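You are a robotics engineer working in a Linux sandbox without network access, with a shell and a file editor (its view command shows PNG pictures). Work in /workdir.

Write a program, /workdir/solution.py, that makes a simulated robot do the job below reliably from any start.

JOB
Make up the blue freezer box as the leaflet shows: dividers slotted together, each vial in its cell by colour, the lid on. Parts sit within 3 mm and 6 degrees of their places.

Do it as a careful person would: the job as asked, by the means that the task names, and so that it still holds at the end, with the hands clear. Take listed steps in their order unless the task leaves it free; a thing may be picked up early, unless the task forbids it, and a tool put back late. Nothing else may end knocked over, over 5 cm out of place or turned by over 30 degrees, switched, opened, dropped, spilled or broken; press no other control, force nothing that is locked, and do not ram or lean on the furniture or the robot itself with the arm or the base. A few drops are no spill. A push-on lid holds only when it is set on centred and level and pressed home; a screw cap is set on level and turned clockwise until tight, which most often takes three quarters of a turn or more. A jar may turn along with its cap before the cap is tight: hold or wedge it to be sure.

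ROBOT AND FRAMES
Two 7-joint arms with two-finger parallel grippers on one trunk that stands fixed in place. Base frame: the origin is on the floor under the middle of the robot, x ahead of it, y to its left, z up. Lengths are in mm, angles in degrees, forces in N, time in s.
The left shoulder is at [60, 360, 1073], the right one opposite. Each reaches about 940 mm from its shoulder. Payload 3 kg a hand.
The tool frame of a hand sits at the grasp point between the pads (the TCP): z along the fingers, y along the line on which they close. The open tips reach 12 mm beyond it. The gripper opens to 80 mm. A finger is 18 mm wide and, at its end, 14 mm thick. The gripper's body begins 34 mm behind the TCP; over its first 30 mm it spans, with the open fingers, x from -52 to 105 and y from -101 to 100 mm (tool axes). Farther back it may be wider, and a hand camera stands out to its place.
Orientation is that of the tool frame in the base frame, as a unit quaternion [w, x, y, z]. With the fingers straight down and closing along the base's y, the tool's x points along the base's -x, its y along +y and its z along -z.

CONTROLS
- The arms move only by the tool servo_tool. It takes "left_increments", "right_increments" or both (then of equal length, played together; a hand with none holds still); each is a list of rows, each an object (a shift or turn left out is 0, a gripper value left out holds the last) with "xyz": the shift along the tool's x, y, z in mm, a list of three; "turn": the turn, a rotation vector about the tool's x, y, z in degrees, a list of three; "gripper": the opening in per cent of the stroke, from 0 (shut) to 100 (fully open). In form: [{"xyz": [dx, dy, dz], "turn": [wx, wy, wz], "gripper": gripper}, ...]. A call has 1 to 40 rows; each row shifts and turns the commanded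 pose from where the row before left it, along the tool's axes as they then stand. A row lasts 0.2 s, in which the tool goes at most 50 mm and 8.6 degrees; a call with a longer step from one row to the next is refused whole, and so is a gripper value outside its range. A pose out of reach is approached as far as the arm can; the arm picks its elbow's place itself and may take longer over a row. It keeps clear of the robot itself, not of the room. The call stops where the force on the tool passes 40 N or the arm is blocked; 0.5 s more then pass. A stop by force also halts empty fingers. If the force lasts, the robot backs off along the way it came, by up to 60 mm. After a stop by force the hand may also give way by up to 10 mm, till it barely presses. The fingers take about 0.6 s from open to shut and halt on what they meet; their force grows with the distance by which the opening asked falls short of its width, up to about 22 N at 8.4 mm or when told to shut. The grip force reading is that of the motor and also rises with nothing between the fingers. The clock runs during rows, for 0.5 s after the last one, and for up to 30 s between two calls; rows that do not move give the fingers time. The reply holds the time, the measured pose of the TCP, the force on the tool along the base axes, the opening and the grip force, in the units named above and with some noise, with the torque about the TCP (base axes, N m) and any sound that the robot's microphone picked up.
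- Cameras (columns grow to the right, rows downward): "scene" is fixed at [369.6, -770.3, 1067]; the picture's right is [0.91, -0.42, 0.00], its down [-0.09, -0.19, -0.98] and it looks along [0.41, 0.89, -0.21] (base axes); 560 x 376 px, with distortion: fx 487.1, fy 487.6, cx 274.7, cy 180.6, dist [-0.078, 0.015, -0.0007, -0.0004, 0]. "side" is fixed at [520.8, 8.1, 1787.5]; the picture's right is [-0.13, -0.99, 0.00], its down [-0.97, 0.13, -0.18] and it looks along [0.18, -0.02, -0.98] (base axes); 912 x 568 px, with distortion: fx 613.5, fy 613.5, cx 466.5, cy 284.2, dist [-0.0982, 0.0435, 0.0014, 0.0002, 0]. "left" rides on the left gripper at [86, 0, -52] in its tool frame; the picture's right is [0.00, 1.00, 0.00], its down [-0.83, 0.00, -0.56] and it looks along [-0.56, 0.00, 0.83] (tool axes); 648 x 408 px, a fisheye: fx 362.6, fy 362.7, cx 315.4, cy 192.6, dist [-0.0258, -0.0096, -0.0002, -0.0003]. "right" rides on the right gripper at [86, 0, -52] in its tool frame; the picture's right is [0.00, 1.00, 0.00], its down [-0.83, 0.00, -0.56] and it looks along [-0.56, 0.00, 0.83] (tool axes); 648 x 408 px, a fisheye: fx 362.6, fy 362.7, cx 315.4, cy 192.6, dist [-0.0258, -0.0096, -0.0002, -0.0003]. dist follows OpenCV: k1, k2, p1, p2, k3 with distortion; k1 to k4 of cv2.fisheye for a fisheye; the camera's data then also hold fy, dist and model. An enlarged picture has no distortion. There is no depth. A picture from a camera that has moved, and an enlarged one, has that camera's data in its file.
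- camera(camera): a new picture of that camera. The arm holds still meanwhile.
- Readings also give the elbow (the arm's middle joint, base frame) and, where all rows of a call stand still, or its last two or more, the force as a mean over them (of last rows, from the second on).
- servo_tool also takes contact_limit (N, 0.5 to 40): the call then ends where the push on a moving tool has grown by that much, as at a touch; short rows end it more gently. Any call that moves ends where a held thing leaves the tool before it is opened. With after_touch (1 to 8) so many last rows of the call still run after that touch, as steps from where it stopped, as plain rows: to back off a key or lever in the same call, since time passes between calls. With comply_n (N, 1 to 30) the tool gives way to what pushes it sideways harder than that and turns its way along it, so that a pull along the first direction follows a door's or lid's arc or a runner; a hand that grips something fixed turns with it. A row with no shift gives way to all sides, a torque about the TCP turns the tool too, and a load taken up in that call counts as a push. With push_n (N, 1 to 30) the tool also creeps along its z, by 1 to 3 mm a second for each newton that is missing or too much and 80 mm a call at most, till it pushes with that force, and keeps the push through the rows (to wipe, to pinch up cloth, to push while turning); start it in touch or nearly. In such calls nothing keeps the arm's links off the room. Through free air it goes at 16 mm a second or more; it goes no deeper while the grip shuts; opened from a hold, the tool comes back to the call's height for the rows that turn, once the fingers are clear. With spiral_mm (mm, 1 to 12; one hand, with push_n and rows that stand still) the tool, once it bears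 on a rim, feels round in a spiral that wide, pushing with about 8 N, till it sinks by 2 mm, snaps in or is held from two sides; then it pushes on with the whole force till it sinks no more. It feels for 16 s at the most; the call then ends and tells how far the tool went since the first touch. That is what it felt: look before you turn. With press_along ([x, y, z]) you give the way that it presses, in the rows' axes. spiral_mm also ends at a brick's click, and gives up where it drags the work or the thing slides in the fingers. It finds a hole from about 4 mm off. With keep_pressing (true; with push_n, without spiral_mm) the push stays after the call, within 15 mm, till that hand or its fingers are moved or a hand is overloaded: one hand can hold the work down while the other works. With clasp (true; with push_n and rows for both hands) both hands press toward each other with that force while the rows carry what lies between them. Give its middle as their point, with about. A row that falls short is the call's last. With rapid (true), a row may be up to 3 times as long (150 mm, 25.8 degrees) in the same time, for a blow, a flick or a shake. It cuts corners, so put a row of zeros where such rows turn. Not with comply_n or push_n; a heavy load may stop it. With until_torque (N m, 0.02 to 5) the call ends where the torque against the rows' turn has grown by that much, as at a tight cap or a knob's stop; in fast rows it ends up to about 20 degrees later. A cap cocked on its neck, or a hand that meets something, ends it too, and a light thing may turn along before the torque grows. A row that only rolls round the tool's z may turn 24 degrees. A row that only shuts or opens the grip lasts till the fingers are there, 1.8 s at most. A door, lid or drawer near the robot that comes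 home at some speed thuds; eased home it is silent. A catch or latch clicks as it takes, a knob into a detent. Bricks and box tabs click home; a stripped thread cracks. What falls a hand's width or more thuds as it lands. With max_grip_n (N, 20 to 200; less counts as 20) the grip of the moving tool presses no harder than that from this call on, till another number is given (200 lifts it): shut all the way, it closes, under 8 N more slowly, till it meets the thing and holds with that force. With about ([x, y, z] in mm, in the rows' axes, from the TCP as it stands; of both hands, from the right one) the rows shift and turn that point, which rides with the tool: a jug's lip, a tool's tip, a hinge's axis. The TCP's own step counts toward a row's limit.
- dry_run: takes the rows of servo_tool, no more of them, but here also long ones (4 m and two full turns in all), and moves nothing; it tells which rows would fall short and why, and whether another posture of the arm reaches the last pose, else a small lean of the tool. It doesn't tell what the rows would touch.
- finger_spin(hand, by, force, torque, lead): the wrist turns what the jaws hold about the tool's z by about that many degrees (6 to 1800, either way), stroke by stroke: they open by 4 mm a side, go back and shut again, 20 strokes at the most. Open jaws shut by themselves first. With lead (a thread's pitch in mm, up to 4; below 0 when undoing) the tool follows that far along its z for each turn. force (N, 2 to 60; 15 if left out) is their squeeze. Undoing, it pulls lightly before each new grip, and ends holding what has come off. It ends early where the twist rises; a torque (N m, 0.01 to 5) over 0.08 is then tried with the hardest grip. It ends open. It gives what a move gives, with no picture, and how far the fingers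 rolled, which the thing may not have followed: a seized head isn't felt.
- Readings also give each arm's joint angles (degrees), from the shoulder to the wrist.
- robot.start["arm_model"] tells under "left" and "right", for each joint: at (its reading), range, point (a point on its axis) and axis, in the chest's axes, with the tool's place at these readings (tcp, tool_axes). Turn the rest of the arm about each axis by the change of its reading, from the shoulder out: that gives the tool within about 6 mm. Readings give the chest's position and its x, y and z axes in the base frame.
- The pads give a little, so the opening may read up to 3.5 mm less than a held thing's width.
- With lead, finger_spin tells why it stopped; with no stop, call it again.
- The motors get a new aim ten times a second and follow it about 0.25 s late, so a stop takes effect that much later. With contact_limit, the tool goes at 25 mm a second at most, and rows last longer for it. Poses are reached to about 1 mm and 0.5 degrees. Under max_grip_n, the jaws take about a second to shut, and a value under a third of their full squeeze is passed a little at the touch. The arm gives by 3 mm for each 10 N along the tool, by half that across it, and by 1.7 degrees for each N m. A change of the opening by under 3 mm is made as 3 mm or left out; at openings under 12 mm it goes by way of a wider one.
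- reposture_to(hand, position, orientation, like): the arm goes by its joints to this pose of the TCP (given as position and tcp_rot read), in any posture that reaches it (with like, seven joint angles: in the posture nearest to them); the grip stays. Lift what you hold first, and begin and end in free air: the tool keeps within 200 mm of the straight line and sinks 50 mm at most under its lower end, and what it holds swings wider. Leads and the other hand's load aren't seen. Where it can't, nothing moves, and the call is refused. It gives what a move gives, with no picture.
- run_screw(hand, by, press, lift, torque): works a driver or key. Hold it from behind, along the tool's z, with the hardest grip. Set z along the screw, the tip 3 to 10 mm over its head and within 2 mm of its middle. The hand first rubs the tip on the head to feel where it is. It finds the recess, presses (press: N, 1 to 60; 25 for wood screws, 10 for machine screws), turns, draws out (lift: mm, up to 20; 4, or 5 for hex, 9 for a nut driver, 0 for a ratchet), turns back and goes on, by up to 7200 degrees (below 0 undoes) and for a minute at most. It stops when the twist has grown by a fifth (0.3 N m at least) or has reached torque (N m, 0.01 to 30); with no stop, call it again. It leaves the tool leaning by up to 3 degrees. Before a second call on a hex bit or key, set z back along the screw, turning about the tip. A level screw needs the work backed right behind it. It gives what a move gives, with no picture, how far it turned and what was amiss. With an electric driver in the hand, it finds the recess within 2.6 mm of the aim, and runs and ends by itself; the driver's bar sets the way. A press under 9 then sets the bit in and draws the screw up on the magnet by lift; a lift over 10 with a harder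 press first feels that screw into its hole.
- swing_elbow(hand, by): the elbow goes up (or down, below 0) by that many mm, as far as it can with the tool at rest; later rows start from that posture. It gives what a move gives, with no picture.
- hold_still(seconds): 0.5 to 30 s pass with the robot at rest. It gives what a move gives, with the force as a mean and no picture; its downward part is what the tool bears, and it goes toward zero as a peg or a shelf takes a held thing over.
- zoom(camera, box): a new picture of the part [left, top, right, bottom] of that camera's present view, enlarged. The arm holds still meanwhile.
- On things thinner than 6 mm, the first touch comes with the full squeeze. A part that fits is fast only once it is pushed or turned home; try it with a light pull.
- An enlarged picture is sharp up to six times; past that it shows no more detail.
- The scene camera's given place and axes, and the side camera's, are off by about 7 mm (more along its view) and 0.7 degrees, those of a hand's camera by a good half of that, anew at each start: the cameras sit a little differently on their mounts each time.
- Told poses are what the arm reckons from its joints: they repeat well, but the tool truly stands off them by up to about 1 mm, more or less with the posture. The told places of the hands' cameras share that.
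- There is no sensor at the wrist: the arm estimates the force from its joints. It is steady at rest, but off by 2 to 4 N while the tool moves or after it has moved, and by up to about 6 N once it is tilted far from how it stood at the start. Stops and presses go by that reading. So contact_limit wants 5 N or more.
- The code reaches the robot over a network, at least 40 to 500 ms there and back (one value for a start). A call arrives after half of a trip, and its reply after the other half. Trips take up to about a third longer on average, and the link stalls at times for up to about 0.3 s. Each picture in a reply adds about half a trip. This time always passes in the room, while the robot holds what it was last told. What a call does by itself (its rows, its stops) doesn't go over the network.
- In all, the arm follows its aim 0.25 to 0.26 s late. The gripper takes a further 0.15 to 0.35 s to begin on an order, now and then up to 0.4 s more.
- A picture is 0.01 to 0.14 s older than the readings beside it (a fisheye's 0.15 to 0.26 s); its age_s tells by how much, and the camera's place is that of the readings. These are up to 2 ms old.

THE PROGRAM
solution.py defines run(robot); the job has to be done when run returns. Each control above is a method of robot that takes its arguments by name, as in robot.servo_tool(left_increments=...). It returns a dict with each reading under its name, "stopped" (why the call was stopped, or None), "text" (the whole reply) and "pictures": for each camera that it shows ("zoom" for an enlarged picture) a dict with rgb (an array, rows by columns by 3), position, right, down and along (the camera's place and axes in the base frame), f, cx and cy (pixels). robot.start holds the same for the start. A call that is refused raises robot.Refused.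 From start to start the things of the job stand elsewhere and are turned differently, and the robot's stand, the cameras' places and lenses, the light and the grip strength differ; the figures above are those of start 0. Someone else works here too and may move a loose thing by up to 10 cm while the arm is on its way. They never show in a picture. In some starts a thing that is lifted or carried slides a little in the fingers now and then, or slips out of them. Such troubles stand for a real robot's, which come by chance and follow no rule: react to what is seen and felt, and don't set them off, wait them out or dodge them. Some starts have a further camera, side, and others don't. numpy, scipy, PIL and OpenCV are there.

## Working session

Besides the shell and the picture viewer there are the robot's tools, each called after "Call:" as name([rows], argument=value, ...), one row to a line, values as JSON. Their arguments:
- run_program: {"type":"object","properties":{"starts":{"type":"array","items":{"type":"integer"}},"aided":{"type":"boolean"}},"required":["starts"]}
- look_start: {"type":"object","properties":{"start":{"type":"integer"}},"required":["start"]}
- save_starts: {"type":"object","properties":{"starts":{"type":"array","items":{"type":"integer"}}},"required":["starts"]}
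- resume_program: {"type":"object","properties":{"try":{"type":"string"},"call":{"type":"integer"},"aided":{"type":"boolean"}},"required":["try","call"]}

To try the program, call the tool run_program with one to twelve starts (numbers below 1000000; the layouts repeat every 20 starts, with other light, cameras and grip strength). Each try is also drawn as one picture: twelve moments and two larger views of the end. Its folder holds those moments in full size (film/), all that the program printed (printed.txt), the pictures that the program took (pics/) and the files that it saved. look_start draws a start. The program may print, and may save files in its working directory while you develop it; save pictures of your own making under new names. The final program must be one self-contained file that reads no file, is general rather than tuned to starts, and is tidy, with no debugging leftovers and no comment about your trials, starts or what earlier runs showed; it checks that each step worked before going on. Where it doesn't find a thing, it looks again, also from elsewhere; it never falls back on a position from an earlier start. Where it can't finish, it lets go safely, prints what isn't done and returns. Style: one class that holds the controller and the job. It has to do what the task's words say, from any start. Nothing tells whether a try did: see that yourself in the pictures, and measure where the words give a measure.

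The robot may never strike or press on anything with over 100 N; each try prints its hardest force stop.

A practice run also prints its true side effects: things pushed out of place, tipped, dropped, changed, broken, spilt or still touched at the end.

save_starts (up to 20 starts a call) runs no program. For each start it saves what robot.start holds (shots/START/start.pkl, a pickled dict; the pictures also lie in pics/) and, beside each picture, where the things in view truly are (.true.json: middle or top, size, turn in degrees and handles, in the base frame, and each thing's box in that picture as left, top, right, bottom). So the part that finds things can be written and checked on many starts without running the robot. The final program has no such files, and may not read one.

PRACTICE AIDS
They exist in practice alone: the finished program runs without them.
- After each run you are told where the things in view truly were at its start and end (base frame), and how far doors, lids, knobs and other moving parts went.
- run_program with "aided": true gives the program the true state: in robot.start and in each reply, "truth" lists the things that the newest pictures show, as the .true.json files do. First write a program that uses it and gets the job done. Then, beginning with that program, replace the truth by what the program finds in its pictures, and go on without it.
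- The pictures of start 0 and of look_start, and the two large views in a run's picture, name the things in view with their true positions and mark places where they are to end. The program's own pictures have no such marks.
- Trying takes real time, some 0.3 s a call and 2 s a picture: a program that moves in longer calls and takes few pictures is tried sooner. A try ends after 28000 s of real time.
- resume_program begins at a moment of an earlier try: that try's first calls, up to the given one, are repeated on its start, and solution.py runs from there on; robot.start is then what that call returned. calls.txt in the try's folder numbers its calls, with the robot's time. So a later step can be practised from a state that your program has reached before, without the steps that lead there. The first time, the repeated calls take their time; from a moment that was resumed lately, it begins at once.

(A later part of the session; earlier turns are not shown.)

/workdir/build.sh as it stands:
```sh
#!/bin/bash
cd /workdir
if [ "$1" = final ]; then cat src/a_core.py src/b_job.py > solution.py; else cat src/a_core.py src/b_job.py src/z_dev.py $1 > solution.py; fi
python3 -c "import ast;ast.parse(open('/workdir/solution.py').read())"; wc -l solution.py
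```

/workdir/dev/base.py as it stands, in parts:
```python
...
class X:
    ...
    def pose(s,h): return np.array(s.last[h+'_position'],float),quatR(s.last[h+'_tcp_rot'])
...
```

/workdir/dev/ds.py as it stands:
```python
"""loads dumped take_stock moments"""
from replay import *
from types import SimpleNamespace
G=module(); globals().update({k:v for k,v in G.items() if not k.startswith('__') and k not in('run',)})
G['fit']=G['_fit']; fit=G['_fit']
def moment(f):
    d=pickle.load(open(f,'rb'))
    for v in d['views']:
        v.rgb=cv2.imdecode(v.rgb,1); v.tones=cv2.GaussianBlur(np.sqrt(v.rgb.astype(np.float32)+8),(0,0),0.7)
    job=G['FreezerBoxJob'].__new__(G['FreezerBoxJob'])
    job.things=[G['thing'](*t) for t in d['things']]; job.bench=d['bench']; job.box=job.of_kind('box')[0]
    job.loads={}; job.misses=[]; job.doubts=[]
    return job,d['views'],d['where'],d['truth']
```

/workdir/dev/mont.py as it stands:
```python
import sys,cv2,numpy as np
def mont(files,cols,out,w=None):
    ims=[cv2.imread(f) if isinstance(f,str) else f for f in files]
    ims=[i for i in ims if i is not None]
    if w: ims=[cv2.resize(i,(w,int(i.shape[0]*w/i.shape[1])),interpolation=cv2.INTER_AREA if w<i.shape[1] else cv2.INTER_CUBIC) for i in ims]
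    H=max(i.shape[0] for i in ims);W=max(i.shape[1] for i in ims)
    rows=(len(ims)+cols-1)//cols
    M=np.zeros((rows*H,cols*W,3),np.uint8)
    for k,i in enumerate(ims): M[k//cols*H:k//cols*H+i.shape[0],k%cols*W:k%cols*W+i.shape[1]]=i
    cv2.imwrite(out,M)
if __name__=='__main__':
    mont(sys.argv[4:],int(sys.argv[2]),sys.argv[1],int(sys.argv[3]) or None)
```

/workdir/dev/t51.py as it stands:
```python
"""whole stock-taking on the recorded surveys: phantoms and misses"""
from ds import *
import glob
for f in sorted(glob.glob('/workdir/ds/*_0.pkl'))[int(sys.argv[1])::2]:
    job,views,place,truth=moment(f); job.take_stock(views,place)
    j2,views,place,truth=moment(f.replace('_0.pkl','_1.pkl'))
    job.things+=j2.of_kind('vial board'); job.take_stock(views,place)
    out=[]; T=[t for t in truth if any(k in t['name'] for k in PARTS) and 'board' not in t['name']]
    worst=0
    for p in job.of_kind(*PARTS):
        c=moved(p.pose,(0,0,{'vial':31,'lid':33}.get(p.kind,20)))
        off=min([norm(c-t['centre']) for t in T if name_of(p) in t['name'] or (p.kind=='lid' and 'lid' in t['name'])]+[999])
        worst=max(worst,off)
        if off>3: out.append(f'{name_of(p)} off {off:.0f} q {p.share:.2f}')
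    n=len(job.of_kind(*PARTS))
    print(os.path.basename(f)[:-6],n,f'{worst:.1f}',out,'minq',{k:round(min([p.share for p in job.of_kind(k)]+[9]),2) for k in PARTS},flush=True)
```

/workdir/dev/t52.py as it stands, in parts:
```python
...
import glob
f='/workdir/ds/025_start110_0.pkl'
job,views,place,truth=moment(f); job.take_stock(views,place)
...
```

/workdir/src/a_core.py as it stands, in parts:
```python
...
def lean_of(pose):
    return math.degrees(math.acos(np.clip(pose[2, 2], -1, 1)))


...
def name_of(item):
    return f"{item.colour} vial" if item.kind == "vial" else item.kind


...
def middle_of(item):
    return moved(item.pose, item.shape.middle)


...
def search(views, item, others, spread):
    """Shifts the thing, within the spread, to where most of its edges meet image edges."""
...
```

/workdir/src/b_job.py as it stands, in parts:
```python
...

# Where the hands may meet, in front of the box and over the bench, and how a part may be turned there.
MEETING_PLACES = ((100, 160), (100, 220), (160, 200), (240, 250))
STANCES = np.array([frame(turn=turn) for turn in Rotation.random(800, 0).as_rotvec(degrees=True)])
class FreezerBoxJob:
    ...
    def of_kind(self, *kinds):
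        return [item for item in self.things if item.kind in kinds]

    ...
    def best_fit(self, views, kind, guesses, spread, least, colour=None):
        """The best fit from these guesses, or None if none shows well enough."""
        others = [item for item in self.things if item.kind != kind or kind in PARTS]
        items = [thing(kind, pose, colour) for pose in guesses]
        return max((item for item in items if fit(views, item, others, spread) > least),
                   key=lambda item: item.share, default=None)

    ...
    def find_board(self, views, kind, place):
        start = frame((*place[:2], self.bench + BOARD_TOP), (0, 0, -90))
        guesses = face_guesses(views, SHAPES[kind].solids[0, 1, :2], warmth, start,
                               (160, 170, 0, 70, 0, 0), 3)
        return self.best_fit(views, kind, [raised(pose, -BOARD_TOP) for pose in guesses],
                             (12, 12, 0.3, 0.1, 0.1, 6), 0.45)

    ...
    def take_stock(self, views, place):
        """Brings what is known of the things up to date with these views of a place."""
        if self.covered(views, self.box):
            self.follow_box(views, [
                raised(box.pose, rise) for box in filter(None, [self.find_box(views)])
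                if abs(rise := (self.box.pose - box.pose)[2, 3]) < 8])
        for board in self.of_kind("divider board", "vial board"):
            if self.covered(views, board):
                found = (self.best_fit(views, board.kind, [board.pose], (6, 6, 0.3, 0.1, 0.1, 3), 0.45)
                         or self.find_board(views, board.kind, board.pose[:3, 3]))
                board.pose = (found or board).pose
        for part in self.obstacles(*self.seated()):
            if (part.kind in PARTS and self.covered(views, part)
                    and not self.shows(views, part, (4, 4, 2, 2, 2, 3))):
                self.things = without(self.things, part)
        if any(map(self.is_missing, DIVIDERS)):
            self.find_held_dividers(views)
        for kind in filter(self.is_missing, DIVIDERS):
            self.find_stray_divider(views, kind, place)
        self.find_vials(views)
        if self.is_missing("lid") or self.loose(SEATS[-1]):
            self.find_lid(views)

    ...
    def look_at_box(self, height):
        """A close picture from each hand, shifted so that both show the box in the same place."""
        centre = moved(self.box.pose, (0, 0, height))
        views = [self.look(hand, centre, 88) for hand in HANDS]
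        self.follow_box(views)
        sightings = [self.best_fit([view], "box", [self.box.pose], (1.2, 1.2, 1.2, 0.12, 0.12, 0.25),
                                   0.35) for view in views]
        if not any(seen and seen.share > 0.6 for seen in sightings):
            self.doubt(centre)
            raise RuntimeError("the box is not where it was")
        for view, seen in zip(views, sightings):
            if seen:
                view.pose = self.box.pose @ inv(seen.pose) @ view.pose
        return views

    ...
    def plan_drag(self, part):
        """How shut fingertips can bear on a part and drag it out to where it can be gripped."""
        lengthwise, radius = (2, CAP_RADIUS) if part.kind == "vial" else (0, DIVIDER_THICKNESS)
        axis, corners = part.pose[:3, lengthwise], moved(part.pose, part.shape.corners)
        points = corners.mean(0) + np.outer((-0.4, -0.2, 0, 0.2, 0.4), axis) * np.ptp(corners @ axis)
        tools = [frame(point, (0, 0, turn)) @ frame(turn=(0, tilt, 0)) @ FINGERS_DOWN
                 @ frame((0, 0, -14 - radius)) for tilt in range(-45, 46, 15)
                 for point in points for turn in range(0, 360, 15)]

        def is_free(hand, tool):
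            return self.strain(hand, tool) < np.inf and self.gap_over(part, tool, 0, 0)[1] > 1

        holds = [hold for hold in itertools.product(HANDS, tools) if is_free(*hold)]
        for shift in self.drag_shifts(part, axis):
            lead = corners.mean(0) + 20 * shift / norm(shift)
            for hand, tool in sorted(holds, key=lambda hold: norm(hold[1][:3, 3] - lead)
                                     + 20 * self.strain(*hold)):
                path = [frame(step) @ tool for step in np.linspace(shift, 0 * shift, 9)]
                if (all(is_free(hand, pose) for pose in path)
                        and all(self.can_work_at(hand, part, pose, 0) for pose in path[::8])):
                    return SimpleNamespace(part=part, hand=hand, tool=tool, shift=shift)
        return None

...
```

```bash
cd /workdir && python3 - <<'E'
p='src/b_job.py'
s=open(p).read()
def rep(a,b):
    global s
    assert s.count(a)==1,a
    s=s.replace(a,b)
rep("""# Where the hands may meet, in front of the box and over the bench, and how a part may be turned there.
""","""# Where the hands may meet (in front of the box, over the bench), and how a part may be turned.
""")
rep("""                found = (self.best_fit(views, board.kind, [board.pose], (6, 6, 0.3, 0.1, 0.1, 3), 0.45)
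                         or self.find_board(views, board.kind, board.pose[:3, 3]))
                board.pose = (found or board).pose
""","""                near = self.best_fit(views, board.kind, [board.pose], (6, 6, 0.3, 0.1, 0.1, 3), 0.45)
                found = near or self.find_board(views, board.kind, board.pose[:3, 3])
                board.pose = (found or board).pose
""")
rep("""                near = self.best_fit(views, board.kind, [board.pose], (6, 6, 0.3, 0.1, 0.1, 3), 0.45)
                found = near or self.find_board(views, board.kind, board.pose[:3, 3])
                board.pose = (found or board).pose
""","""                kind, pose = board.kind, board.pose
                board.pose = (self.best_fit(views, kind, [pose], (6, 6, 0.3, 0.1, 0.1, 3), 0.45)
                              or self.find_board(views, kind, pose[:3, 3]) or board).pose
""")
rep("""        sightings = [self.best_fit([view], "box", [self.box.pose], (1.2, 1.2, 1.2, 0.12, 0.12, 0.25),
                                   0.35) for view in views]
""","""        spread = (1.2, 1.2, 1.2, 0.12, 0.12, 0.25)
        sightings = [self.best_fit([view], "box", [self.box.pose], spread, 0.35) for view in views]
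""")
rep("""        points = corners.mean(0) + np.outer((-0.4, -0.2, 0, 0.2, 0.4), axis) * np.ptp(corners @ axis)
""","""        points = corners.mean(0) + np.outer(np.linspace(-0.4, 0.4, 5), axis) * np.ptp(corners @ axis)
""".replace("points = corners.mean(0) + np.outer(np.linspace(-0.4, 0.4, 5), axis) * np.ptp(corners @ axis)","points = corners.mean(0) + np.linspace(-axis, axis, 5) * 0.4 * np.ptp(corners @ axis)"))
open(p,'w').write(s)
E
awk 'length>100 {print FILENAME": "FNR": "length}' src/a_core.py src/b_job.py; ./build.sh; cd dev; (time python3 t51.py 0 > /tmp/t51_0.txt 2>&1 &  python3 t51.py 1 > /tmp/t51_1.txt 2>&1; wait); tail -n 8 /tmp/t51_0.txt /tmp/t51_1.txt | cut -c1-200
```

```text
2130 solution.py
Still running in the background as job /tmp/bash_jobs.1000/529ccd5de7b6 (pid 15012).
```

```bash
cat /tmp/bash_jobs.1000/529ccd5de7b6/stdout | cut -c1-220; cat /tmp/bash_jobs.1000/529ccd5de7b6/stderr
```

```text
2130 solution.py
==> /tmp/t51_0.txt <==
025_start105 14 3.5 ['red vial off 3 q 0.69'] minq {'long divider': np.float64(0.84), 'short divider': np.float64(0.82), 'vial': np.float64(0.69), 'lid': np.float64(0.64)}
025_start107 14 2.4 [] minq {'long divider': np.float64(0.75), 'short divider': np.float64(0.77), 'vial': np.float64(0.74), 'lid': np.float64(0.71)}
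025_start110 15 405.8 ['red vial off 406 q 0.68'] minq {'long divider': np.float64(0.78), 'short divider': np.float64(0.72), 'vial': np.float64(0.68), 'lid': np.float64(0.74)}
025_start115 14 1.9 [] minq {'long divider': np.float64(0.8), 'short divider': np.float64(0.77), 'vial': np.float64(0.76), 'lid': np.float64(0.75)}
027_start123 14 2.3 [] minq {'long divider': np.float64(0.82), 'short divider': np.float64(0.75), 'vial': np.float64(0.69), 'lid': np.float64(0.66)}
027_start143 14 1.7 [] minq {'long divider': np.float64(0.79), 'short divider': np.float64(0.82), 'vial': np.float64(0.72), 'lid': np.float64(0.7)}
027_start170 14 2.0 [] minq {'long divider': np.float64(0.73), 'short divider': np.float64(0.69), 'vial': np.float64(0.75), 'lid': np.float64(0.71)}
027_start208 14 1.9 [] minq {'long divider': np.float64(0.7), 'short divider': np.float64(0.71), 'vial': np.float64(0.74), 'lid': np.float64(0.68)}

==> /tmp/t51_1.txt <==
025_start106 14 2.4 [] minq {'long divider': np.float64(0.65), 'short divider': np.float64(0.65), 'vial': np.float64(0.72), 'lid': np.float64(0.74)}
025_start109 14 2.1 [] minq {'long divider': np.float64(0.78), 'short divider': np.float64(0.8), 'vial': np.float64(0.75), 'lid': np.float64(0.74)}
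025_start112 14 2.0 [] minq {'long divider': np.float64(0.77), 'short divider': np.float64(0.74), 'vial': np.float64(0.78), 'lid': np.float64(0.73)}
025_start118 14 1.4 [] minq {'long divider': np.float64(0.77), 'short divider': np.float64(0.79), 'vial': np.float64(0.73), 'lid': np.float64(0.68)}
027_start130 14 2.1 [] minq {'long divider': np.float64(0.77), 'short divider': np.float64(0.73), 'vial': np.float64(0.68), 'lid': np.float64(0.7)}
027_start150 14 1.8 [] minq {'long divider': np.float64(0.82), 'short divider': np.float64(0.79), 'vial': np.float64(0.77), 'lid': np.float64(0.71)}
027_start203 14 2.1 [] minq {'long divider': np.float64(0.76), 'short divider': np.float64(0.7), 'vial': np.float64(0.74), 'lid': np.float64(0.73)}
027_start210 14 1.8 [] minq {'long divider': np.float64(0.79), 'short divider': np.float64(0.75), 'vial': np.float64(0.74), 'lid': np.float64(0.71)}

real	10m23.579s
user	10m1.834s
sys	0m5.296s
```

```bash
cd /workdir; cat /tmp/t51_0.txt /tmp/t51_1.txt | wc -l; cat /tmp/t51_0.txt /tmp/t51_1.txt | grep -v '\[\] minq' | cut -c1-120; cat /tmp/t51_0.txt /tmp/t51_1.txt | awk '$2!=14' | cut -c1-100; cat dev/t51.py
```

```text
68
021_start23 14 3.3 ['yellow vial off 3 q 0.72', 'red vial off 3 q 0.72'] minq {'long divider': np.float64(0.8), 'short d
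024_start23 14 3.5 ['short divider off 3 q 0.74', 'short divider off 3 q 0.74', 'yellow vial off 4 q 0.76', 'red vial of
025_start105 14 3.5 ['red vial off 3 q 0.69'] minq {'long divider': np.float64(0.84), 'short divider': np.float64(0.82),
025_start110 15 405.8 ['red vial off 406 q 0.68'] minq {'long divider': np.float64(0.78), 'short divider': np.float64(0.
025_start110 15 405.8 ['red vial off 406 q 0.68'] minq {'long divider': np.float64(0.78), 'short div
"""whole stock-taking on the recorded surveys: phantoms and misses"""
from ds import *
import glob
for f in sorted(glob.glob('/workdir/ds/*_0.pkl'))[int(sys.argv[1])::2]:
    job,views,place,truth=moment(f); job.take_stock(views,place)
    j2,views,place,truth=moment(f.replace('_0.pkl','_1.pkl'))
    job.things+=j2.of_kind('vial board'); job.take_stock(views,place)
    out=[]; T=[t for t in truth if any(k in t['name'] for k in PARTS) and 'board' not in t['name']]
    worst=0
    for p in job.of_kind(*PARTS):
        c=moved(p.pose,(0,0,{'vial':31,'lid':33}.get(p.kind,20)))
        off=min([norm(c-t['centre']) for t in T if name_of(p) in t['name'] or (p.kind=='lid' and 'lid' in t['name'])]+[999])
        worst=max(worst,off)
        if off>3: out.append(f'{name_of(p)} off {off:.0f} q {p.share:.2f}')
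    n=len(job.of_kind(*PARTS))
    print(os.path.basename(f)[:-6],n,f'{worst:.1f}',out,'minq',{k:round(min([p.share for p in job.of_kind(k)]+[9]),2) for k in PARTS},flush=True)
```

```bash
cd /workdir/dev; cat t61.py; cat ds.py | head -60; python3 - <<'E'
from ds import *
f='/workdir/ds/025_start110_0.pkl'
job,views,place,truth=moment(f); job.take_stock(views,place)
print([(name_of(p),np.round(middle_of(p)),round(lean_of(p.pose)),round(p.share,2)) for p in job.of_kind('vial')])
j2,views,place,truth=moment(f.replace('_0.pkl','_1.pkl'))
job.things+=j2.of_kind('vial board'); job.take_stock(views,place)
for p in job.of_kind('vial'): print(name_of(p),np.round(middle_of(p)),round(lean_of(p.pose)),round(p.share,2))
for t in truth: print(t['name'],np.round(t['centre']))
E
```

```text
from ds import *
from mont import mont
job,views,where,truth=moment(sys.argv[1])
t=np.array(eval(sys.argv[2]),float)
ims=[]
for v in views:
    p=project(v,t).astype(int); im=(255*(v.rgb/255.)**0.7).astype(np.uint8)[...,::-1].copy()
    cv2.circle(im,tuple(p.tolist()),45,(0,255,255),1); ims.append(im)
mont(ims,2,'/tmp/m.png')
print(job.box.pose[:3,3],[ (l.pose[:3,3],moved(inv(l.pose),t)) for l in job.of_kind('leaflet')])
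for s in spots(views,sys.argv[3],(90,520),4)[:12]: print(s.point,len(s.patches),s.rank,job.is_printed(s.point))
"""loads dumped take_stock moments"""
from replay import *
from types import SimpleNamespace
G=module(); globals().update({k:v for k,v in G.items() if not k.startswith('__') and k not in('run',)})
G['fit']=G['_fit']; fit=G['_fit']
def moment(f):
    d=pickle.load(open(f,'rb'))
    for v in d['views']:
        v.rgb=cv2.imdecode(v.rgb,1); v.tones=cv2.GaussianBlur(np.sqrt(v.rgb.astype(np.float32)+8),(0,0),0.7)
    job=G['FreezerBoxJob'].__new__(G['FreezerBoxJob'])
    job.things=[G['thing'](*t) for t in d['things']]; job.bench=d['bench']; job.box=job.of_kind('box')[0]
    job.loads={}; job.misses=[]; job.doubts=[]
    return job,d['views'],d['where'],d['truth']
[('red vial', array([1020.,  263.,  799.]), 56, np.float64(0.68))]
red vial [1020.  263.  799.] 56 0.68
red vial [788. -58. 804.] 2 0.84
purple vial [754. -86. 805.] 2 0.84
purple vial [780. -19. 804.] 1 0.84
red vial [738.  -6. 804.] 1 0.83
yellow vial [746. -46. 805.] 1 0.8
yellow vial [ 793. -153.  795.] 0 0.79
green vial [ 762. -125.  805.] 2 0.78
long divider [824. 403. 770.]
long divider [862. 407. 770.]
short divider [738. 440. 770.]
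short divider [746. 351. 770.]
short divider [778. 444. 770.]
short divider [786. 354. 770.]
red vial [739.  -7. 781.]
yellow vial [747. -46. 781.]
purple vial [755. -85. 781.]
green vial [ 763. -125.  781.]
purple vial [780. -19. 781.]
red vial [788. -58. 781.]
yellow vial [ 793. -152.  771.]
box lid [867. -43. 783.]
vial board [816. -53. 755.]
freezer box [818. 150. 775.]
divider board [792. 400. 751.]
chill block [818. 150. 754.]
long divider [823. 403. 800.]
long divider [823. 403. 858.]
long divider [882. 284. 748.]
long divider [885. 283. 746.]
```

```bash
cd /workdir/dev; python3 t61.py /workdir/ds/025_start110_0.pkl "(1020,263,799)" red
```

```text
[817.78 150.08 762.7 ] [(array([1150.66,  255.68,  846.49]), array([  12.91, -105.57,   89.83]))]
[977.64 100.28 780.47] 3 2.8939898748920925 False
[977.64 100.28 780.47] 3 2.8939898748920925 False
[977.64 100.28 780.47] 3 2.8939898748920925 False
[1018.03  260.82  802.54] 3 2.8191519686610738 False
[1018.03  260.82  802.54] 3 2.8191519686610738 False
[1018.03  260.82  802.54] 3 2.8191519686610738 False
```

View /tmp/m.png

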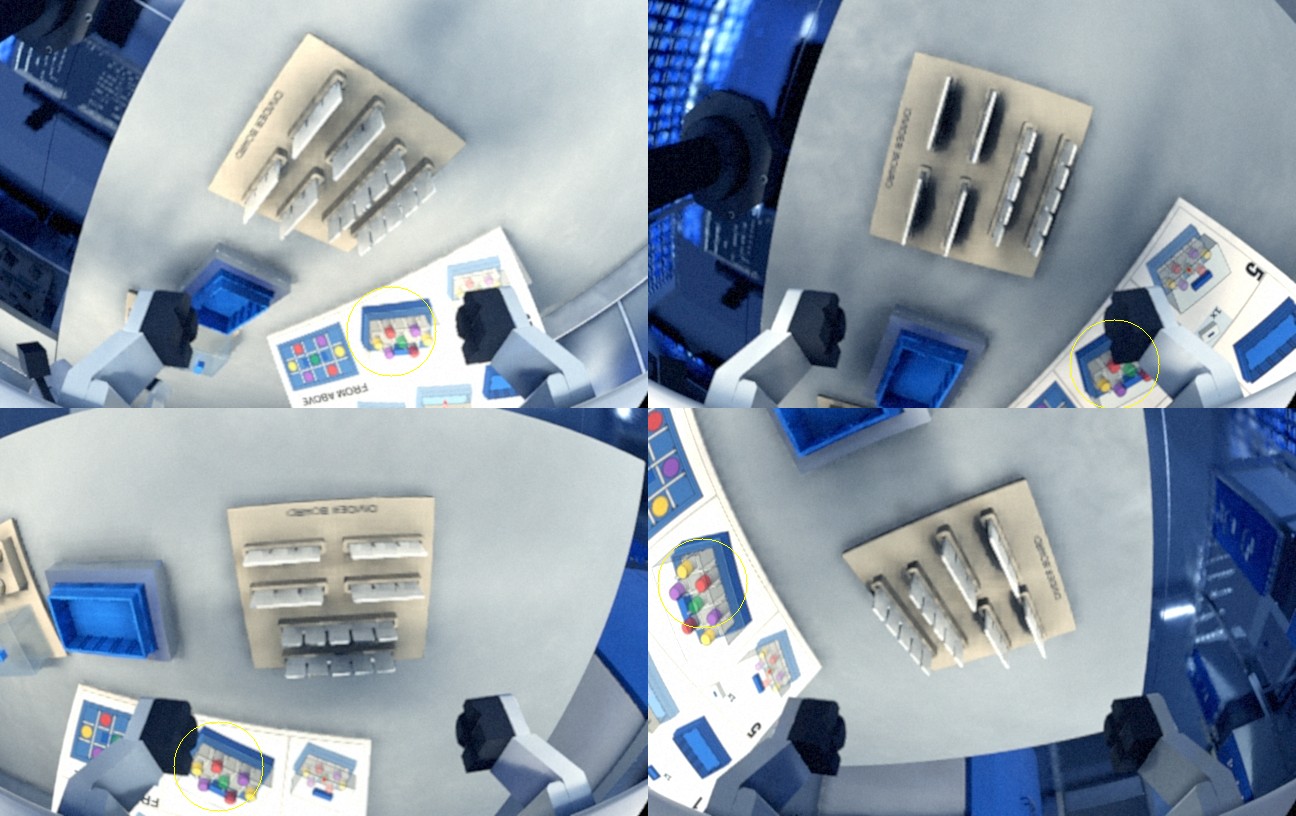

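```bash
cd /workdir; cat src/z_dev.py; ls runs | tail -5; ls runs | wc -l; ls ds | wc -l
```

```text
# ================================================================ development harness
import pickle as _pickle, time as _time, traceback as _tb, sys as _sys
np.set_printoptions(precision=2, suppress=True, linewidth=200)
_fit = fit
_LOG = SimpleNamespace(dump=None, truth=[], calls=0, hook=None, t0=_time.time())


def fit(views, item, things, spread):
    before = item.pose
    q = _fit(views, item, things, spread)
    d = inv(before) @ item.pose
    caller = _sys._getframe(1)
    while caller.f_code.co_name in ("shows", "best_fit", "<listcomp>", "<genexpr>"):
        caller = caller.f_back
    print(f"   [{_LOG.calls}] fit {caller.f_code.co_name} {item.colour or ''} {item.kind} n={len(views)} q={q:.2f}",
          "at", item.pose[:3, 3], f"yaw {yaw_of(item.pose):.1f} lean {lean_of(item.pose):.1f}",
          "d", moved(d, item.shape.middle) - item.shape.middle, turn_of(d))
    if _LOG.hook:
        _LOG.hook(views, item, things, q, caller.f_code.co_name)
    return q


class _Recorder:
    def __init__(self, robot):
        self._robot, self.start, self.Refused = robot, robot.start, robot.Refused
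        self._file = None if type(robot).__name__ == "Replay" else open("record.pkl", "wb")
        self._save("start", {}, robot.start)

    def _save(self, name, arguments, reply):
        if self._file:
            slim = dict(reply)
            slim["pictures"] = {k: {**p, "rgb": cv2.imencode(".png", p["rgb"], [16, 1])[1] if name == "start" else None}
                                for k, p in reply.get("pictures", {}).items()}
            _pickle.dump((name, arguments, slim), self._file)
            self._file.flush()

    def __getattr__(self, name):
        def call(**arguments):
            try:
                reply = getattr(self._robot, name)(**arguments)
            except self.Refused as error:
                print(f"   [{_LOG.calls}] REFUSED {name}: {error}")
                self._save("refused", arguments, {"text": str(error)})
                raise
            _LOG.calls += 1
            if name in ("camera", "zoom") and reply.get("truth"):
                _LOG.truth = (_LOG.truth + [reply["truth"]])[-4:]
            self._save(name, arguments, reply)
            if name not in ("camera", "zoom", "hold_still"):
                hand = arguments.get("hand") or ("left" if "left_increments" in arguments else "right")
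                extra = {k: v for k, v in arguments.items() if k in ("contact_limit", "push_n", "max_grip_n")}
                sound = [reply["heard"]] if reply.get("heard") else []
                print(f"   [{_LOG.calls}] t={reply.get('time')} {name[:5]} {hand}", reply[hand + "_position"], "w", reply[hand + "_grip_width"],
                      "F", reply[hand + "_wrist_force"], extra or "", reply["stopped"] or "", *sound)
            return reply
        return call


def run(robot):
    import contextlib
    job = FreezerBoxJob(_Recorder(robot))
    _LOG.job = job
    stock = job.take_stock

    def take_stock(views, place):
        if len(job.of_kind("lid", "vial")) and (_LOG.dump or type(robot).__name__ != "Replay"):
            slim = [SimpleNamespace(**{**vars(v), "tones": None, "rgb": cv2.imencode(".png", v.rgb)[1]}) for v in views]
            truth = list({(t["name"], tuple(t["centre"])): t for ts in _LOG.truth for t in ts}.values())
            _pickle.dump(dict(views=slim, truth=truth, bench=job.bench, where=place, things=[(t.kind, t.pose, t.colour) for t in job.things]),
                         open(f"{_LOG.dump or '.'}/stock{_LOG.calls}.pkl", "wb"))
        stock(views, place)
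        seen = {(t["name"], tuple(t["centre"])): t for ts in _LOG.truth for t in ts}
        for (name, centre), t in seen.items():
            kind = next((k for k in PARTS if k in name and "board" not in name), None)
            if kind:
                height = {"vial": 31, "lid": 33}.get(kind, 20)
                off = min([norm(moved(p.pose, (0, 0, height)) - centre) for p in job.of_kind(kind)] + [999])
                if off > 3.5 and norm(np.array(centre)[:2] - place[:2]) < 200:
                    print(f"   [{_LOG.calls}] UNKNOWN {name} at {centre} tilt {t.get('tilt')} off {off:.0f}")

    job.take_stock = take_stock
    live = type(robot).__name__ != "Replay"
    with (open("log.txt", "w", buffering=1) if live else contextlib.nullcontext(_sys.stdout)) as out:
        with contextlib.redirect_stdout(out):
            try:
                _main(job)
            except Exception:
                _tb.print_exc(file=_sys.stdout)
            if live:
                _pickle.dump(dict(things=[(t.kind, t.pose, t.colour) for t in job.things], bench=job.bench), open("end.pkl", "wb"))
            print("real", round(_time.time() - _LOG.t0), "cpu", round(_time.process_time()), "sim", job.readings.get("time"))
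    if live:
        lines = [l.strip() for l in open("log.txt") if not l.startswith("   [") and not l.startswith(" ")]
        print("\n".join(lines)[-400:])


def _main(job):
    job.run()
034_start352
034_start354
034_start356
034_start357
034_start358
182
136
```

```bash
cd /workdir; python3 - <<'E'
import glob,re,os,collections
by=collections.defaultdict(list)
for f in sorted(glob.glob('runs/0[2-3]*/log.txt')):
    run=f.split('/')[1]; s=int(run.split('start')[1])
    L=[l for l in open(f) if ' leaflet n=' in l]
    if not L: continue
    m=re.search(r'q=([\d.]+) at \[([^\]]*)\] yaw (\S+) lean (\S+)',L[-1])
    p=[round(float(x)) for x in m.group(2).split()]
    by[s%20].append((run[:3],s,m.group(1),p,m.group(3),m.group(4),len(L)))
for k in sorted(by):
    print(k,' | '.join(f'{r}:{s} q{q} {p[0]},{p[1]},{p[2]} y{float(y):.0f} l{float(l):.0f}'+(f' n{n}' if n!=2 else '') for r,s,q,p,y,l,n in by[k] if r>='025'))
E
```

```text
0 025:100 q0.76 1014,-64,884 y-88 l60 n7 | 032:300 q0.81 1015,-65,881 y-87 l60 | 033:320 q0.79 1017,-65,878 y-88 l60
1 025:101 q0.83 856,38,883 y-82 l60 n7 | 032:301 q0.69 861,35,882 y-83 l60 | 033:321 q0.74 862,36,874 y-83 l60 | 034:341 q0.70 861,36,878 y-83 l60
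2 025:102 q0.87 967,144,882 y-83 l60 n7 | 032:302 q0.81 965,146,882 y-84 l60 | 033:322 q0.70 965,145,884 y-83 l60
3 027:123 q0.75 1003,61,881 y-89 l59 n7 | 027:143 q0.79 1003,60,881 y-89 l59 n7 | 027:203 q0.79 1003,60,881 y-89 l59 n7 | 033:323 q0.77 1001,60,881 y-88 l60 | 034:343 q0.78 1003,62,881 y-89 l60
4 025:104 q0.75 908,41,879 y-85 l60 n7 | 032:304 q0.76 907,39,877 y-86 l60 | 033:324 q0.77 908,40,878 y-86 l59 | 034:344 q0.79 906,40,882 y-86 l60
5 025:105 q0.83 871,33,882 y-84 l61 n7 | 032:305 q0.85 872,43,883 y-84 l58
6 025:106 q0.72 892,4,881 y-85 l60 n7 | 034:346 q0.80 891,4,882 y-85 l60
7 025:107 q0.78 983,-145,881 y-79 l59 n7 | 032:307 q0.69 985,-146,873 y-79 l60
8 027:208 q0.80 1000,-127,880 y-86 l59 n7 | 034:348 q0.80 1001,-124,878 y-85 l60
9 025:109 q0.78 955,9,881 y-96 l60 n7 | 032:309 q0.75 957,9,880 y-96 l60 | 033:329 q0.85 957,10,883 y-97 l60 | 034:349 q0.72 956,8,882 y-96 l60
10 025:110 q0.63 1151,256,846 y-99 l60 n7 | 027:130 q0.78 1046,239,884 y-98 l59 n7 | 027:150 q0.82 1050,239,881 y-98 l60 n7 | 027:170 q0.79 1049,241,882 y-97 l60 n7 | 027:210 q0.73 1048,240,881 y-97 l60 n7 | 033:330 q0.78 1048,240,881 y-98 l60
11 034:351 q0.68 1011,5,877 y-92 l60
12 025:112 q0.87 977,126,881 y-77 l60 n7 | 032:312 q0.76 977,119,882 y-78 l60 | 034:352 q0.79 978,121,882 y-78 l60
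13 032:313 q0.70 893,101,877 y-80 l60
14 032:314 q0.86 938,43,881 y-84 l60 | 033:334 q0.76 945,39,878 y-85 l60 | 034:354 q0.72 940,44,882 y-84 l60
15 025:115 q0.83 905,-36,882 y-96 l60 n7 | 032:315 q0.79 907,-35,881 y-95 l60
16 034:356 q0.80 864,51,870 y-100 l61
17 034:357 q0.75 933,98,879 y-97 l60
18 025:118 q0.80 1058,44,881 y-98 l60 n7 | 032:318 q0.79 1057,43,882 y-98 l60 | 034:358 q0.81 1058,43,881 y-97 l61
19 
```

```bash
cd /workdir; ./build.sh
```

```text
2130 solution.py
```

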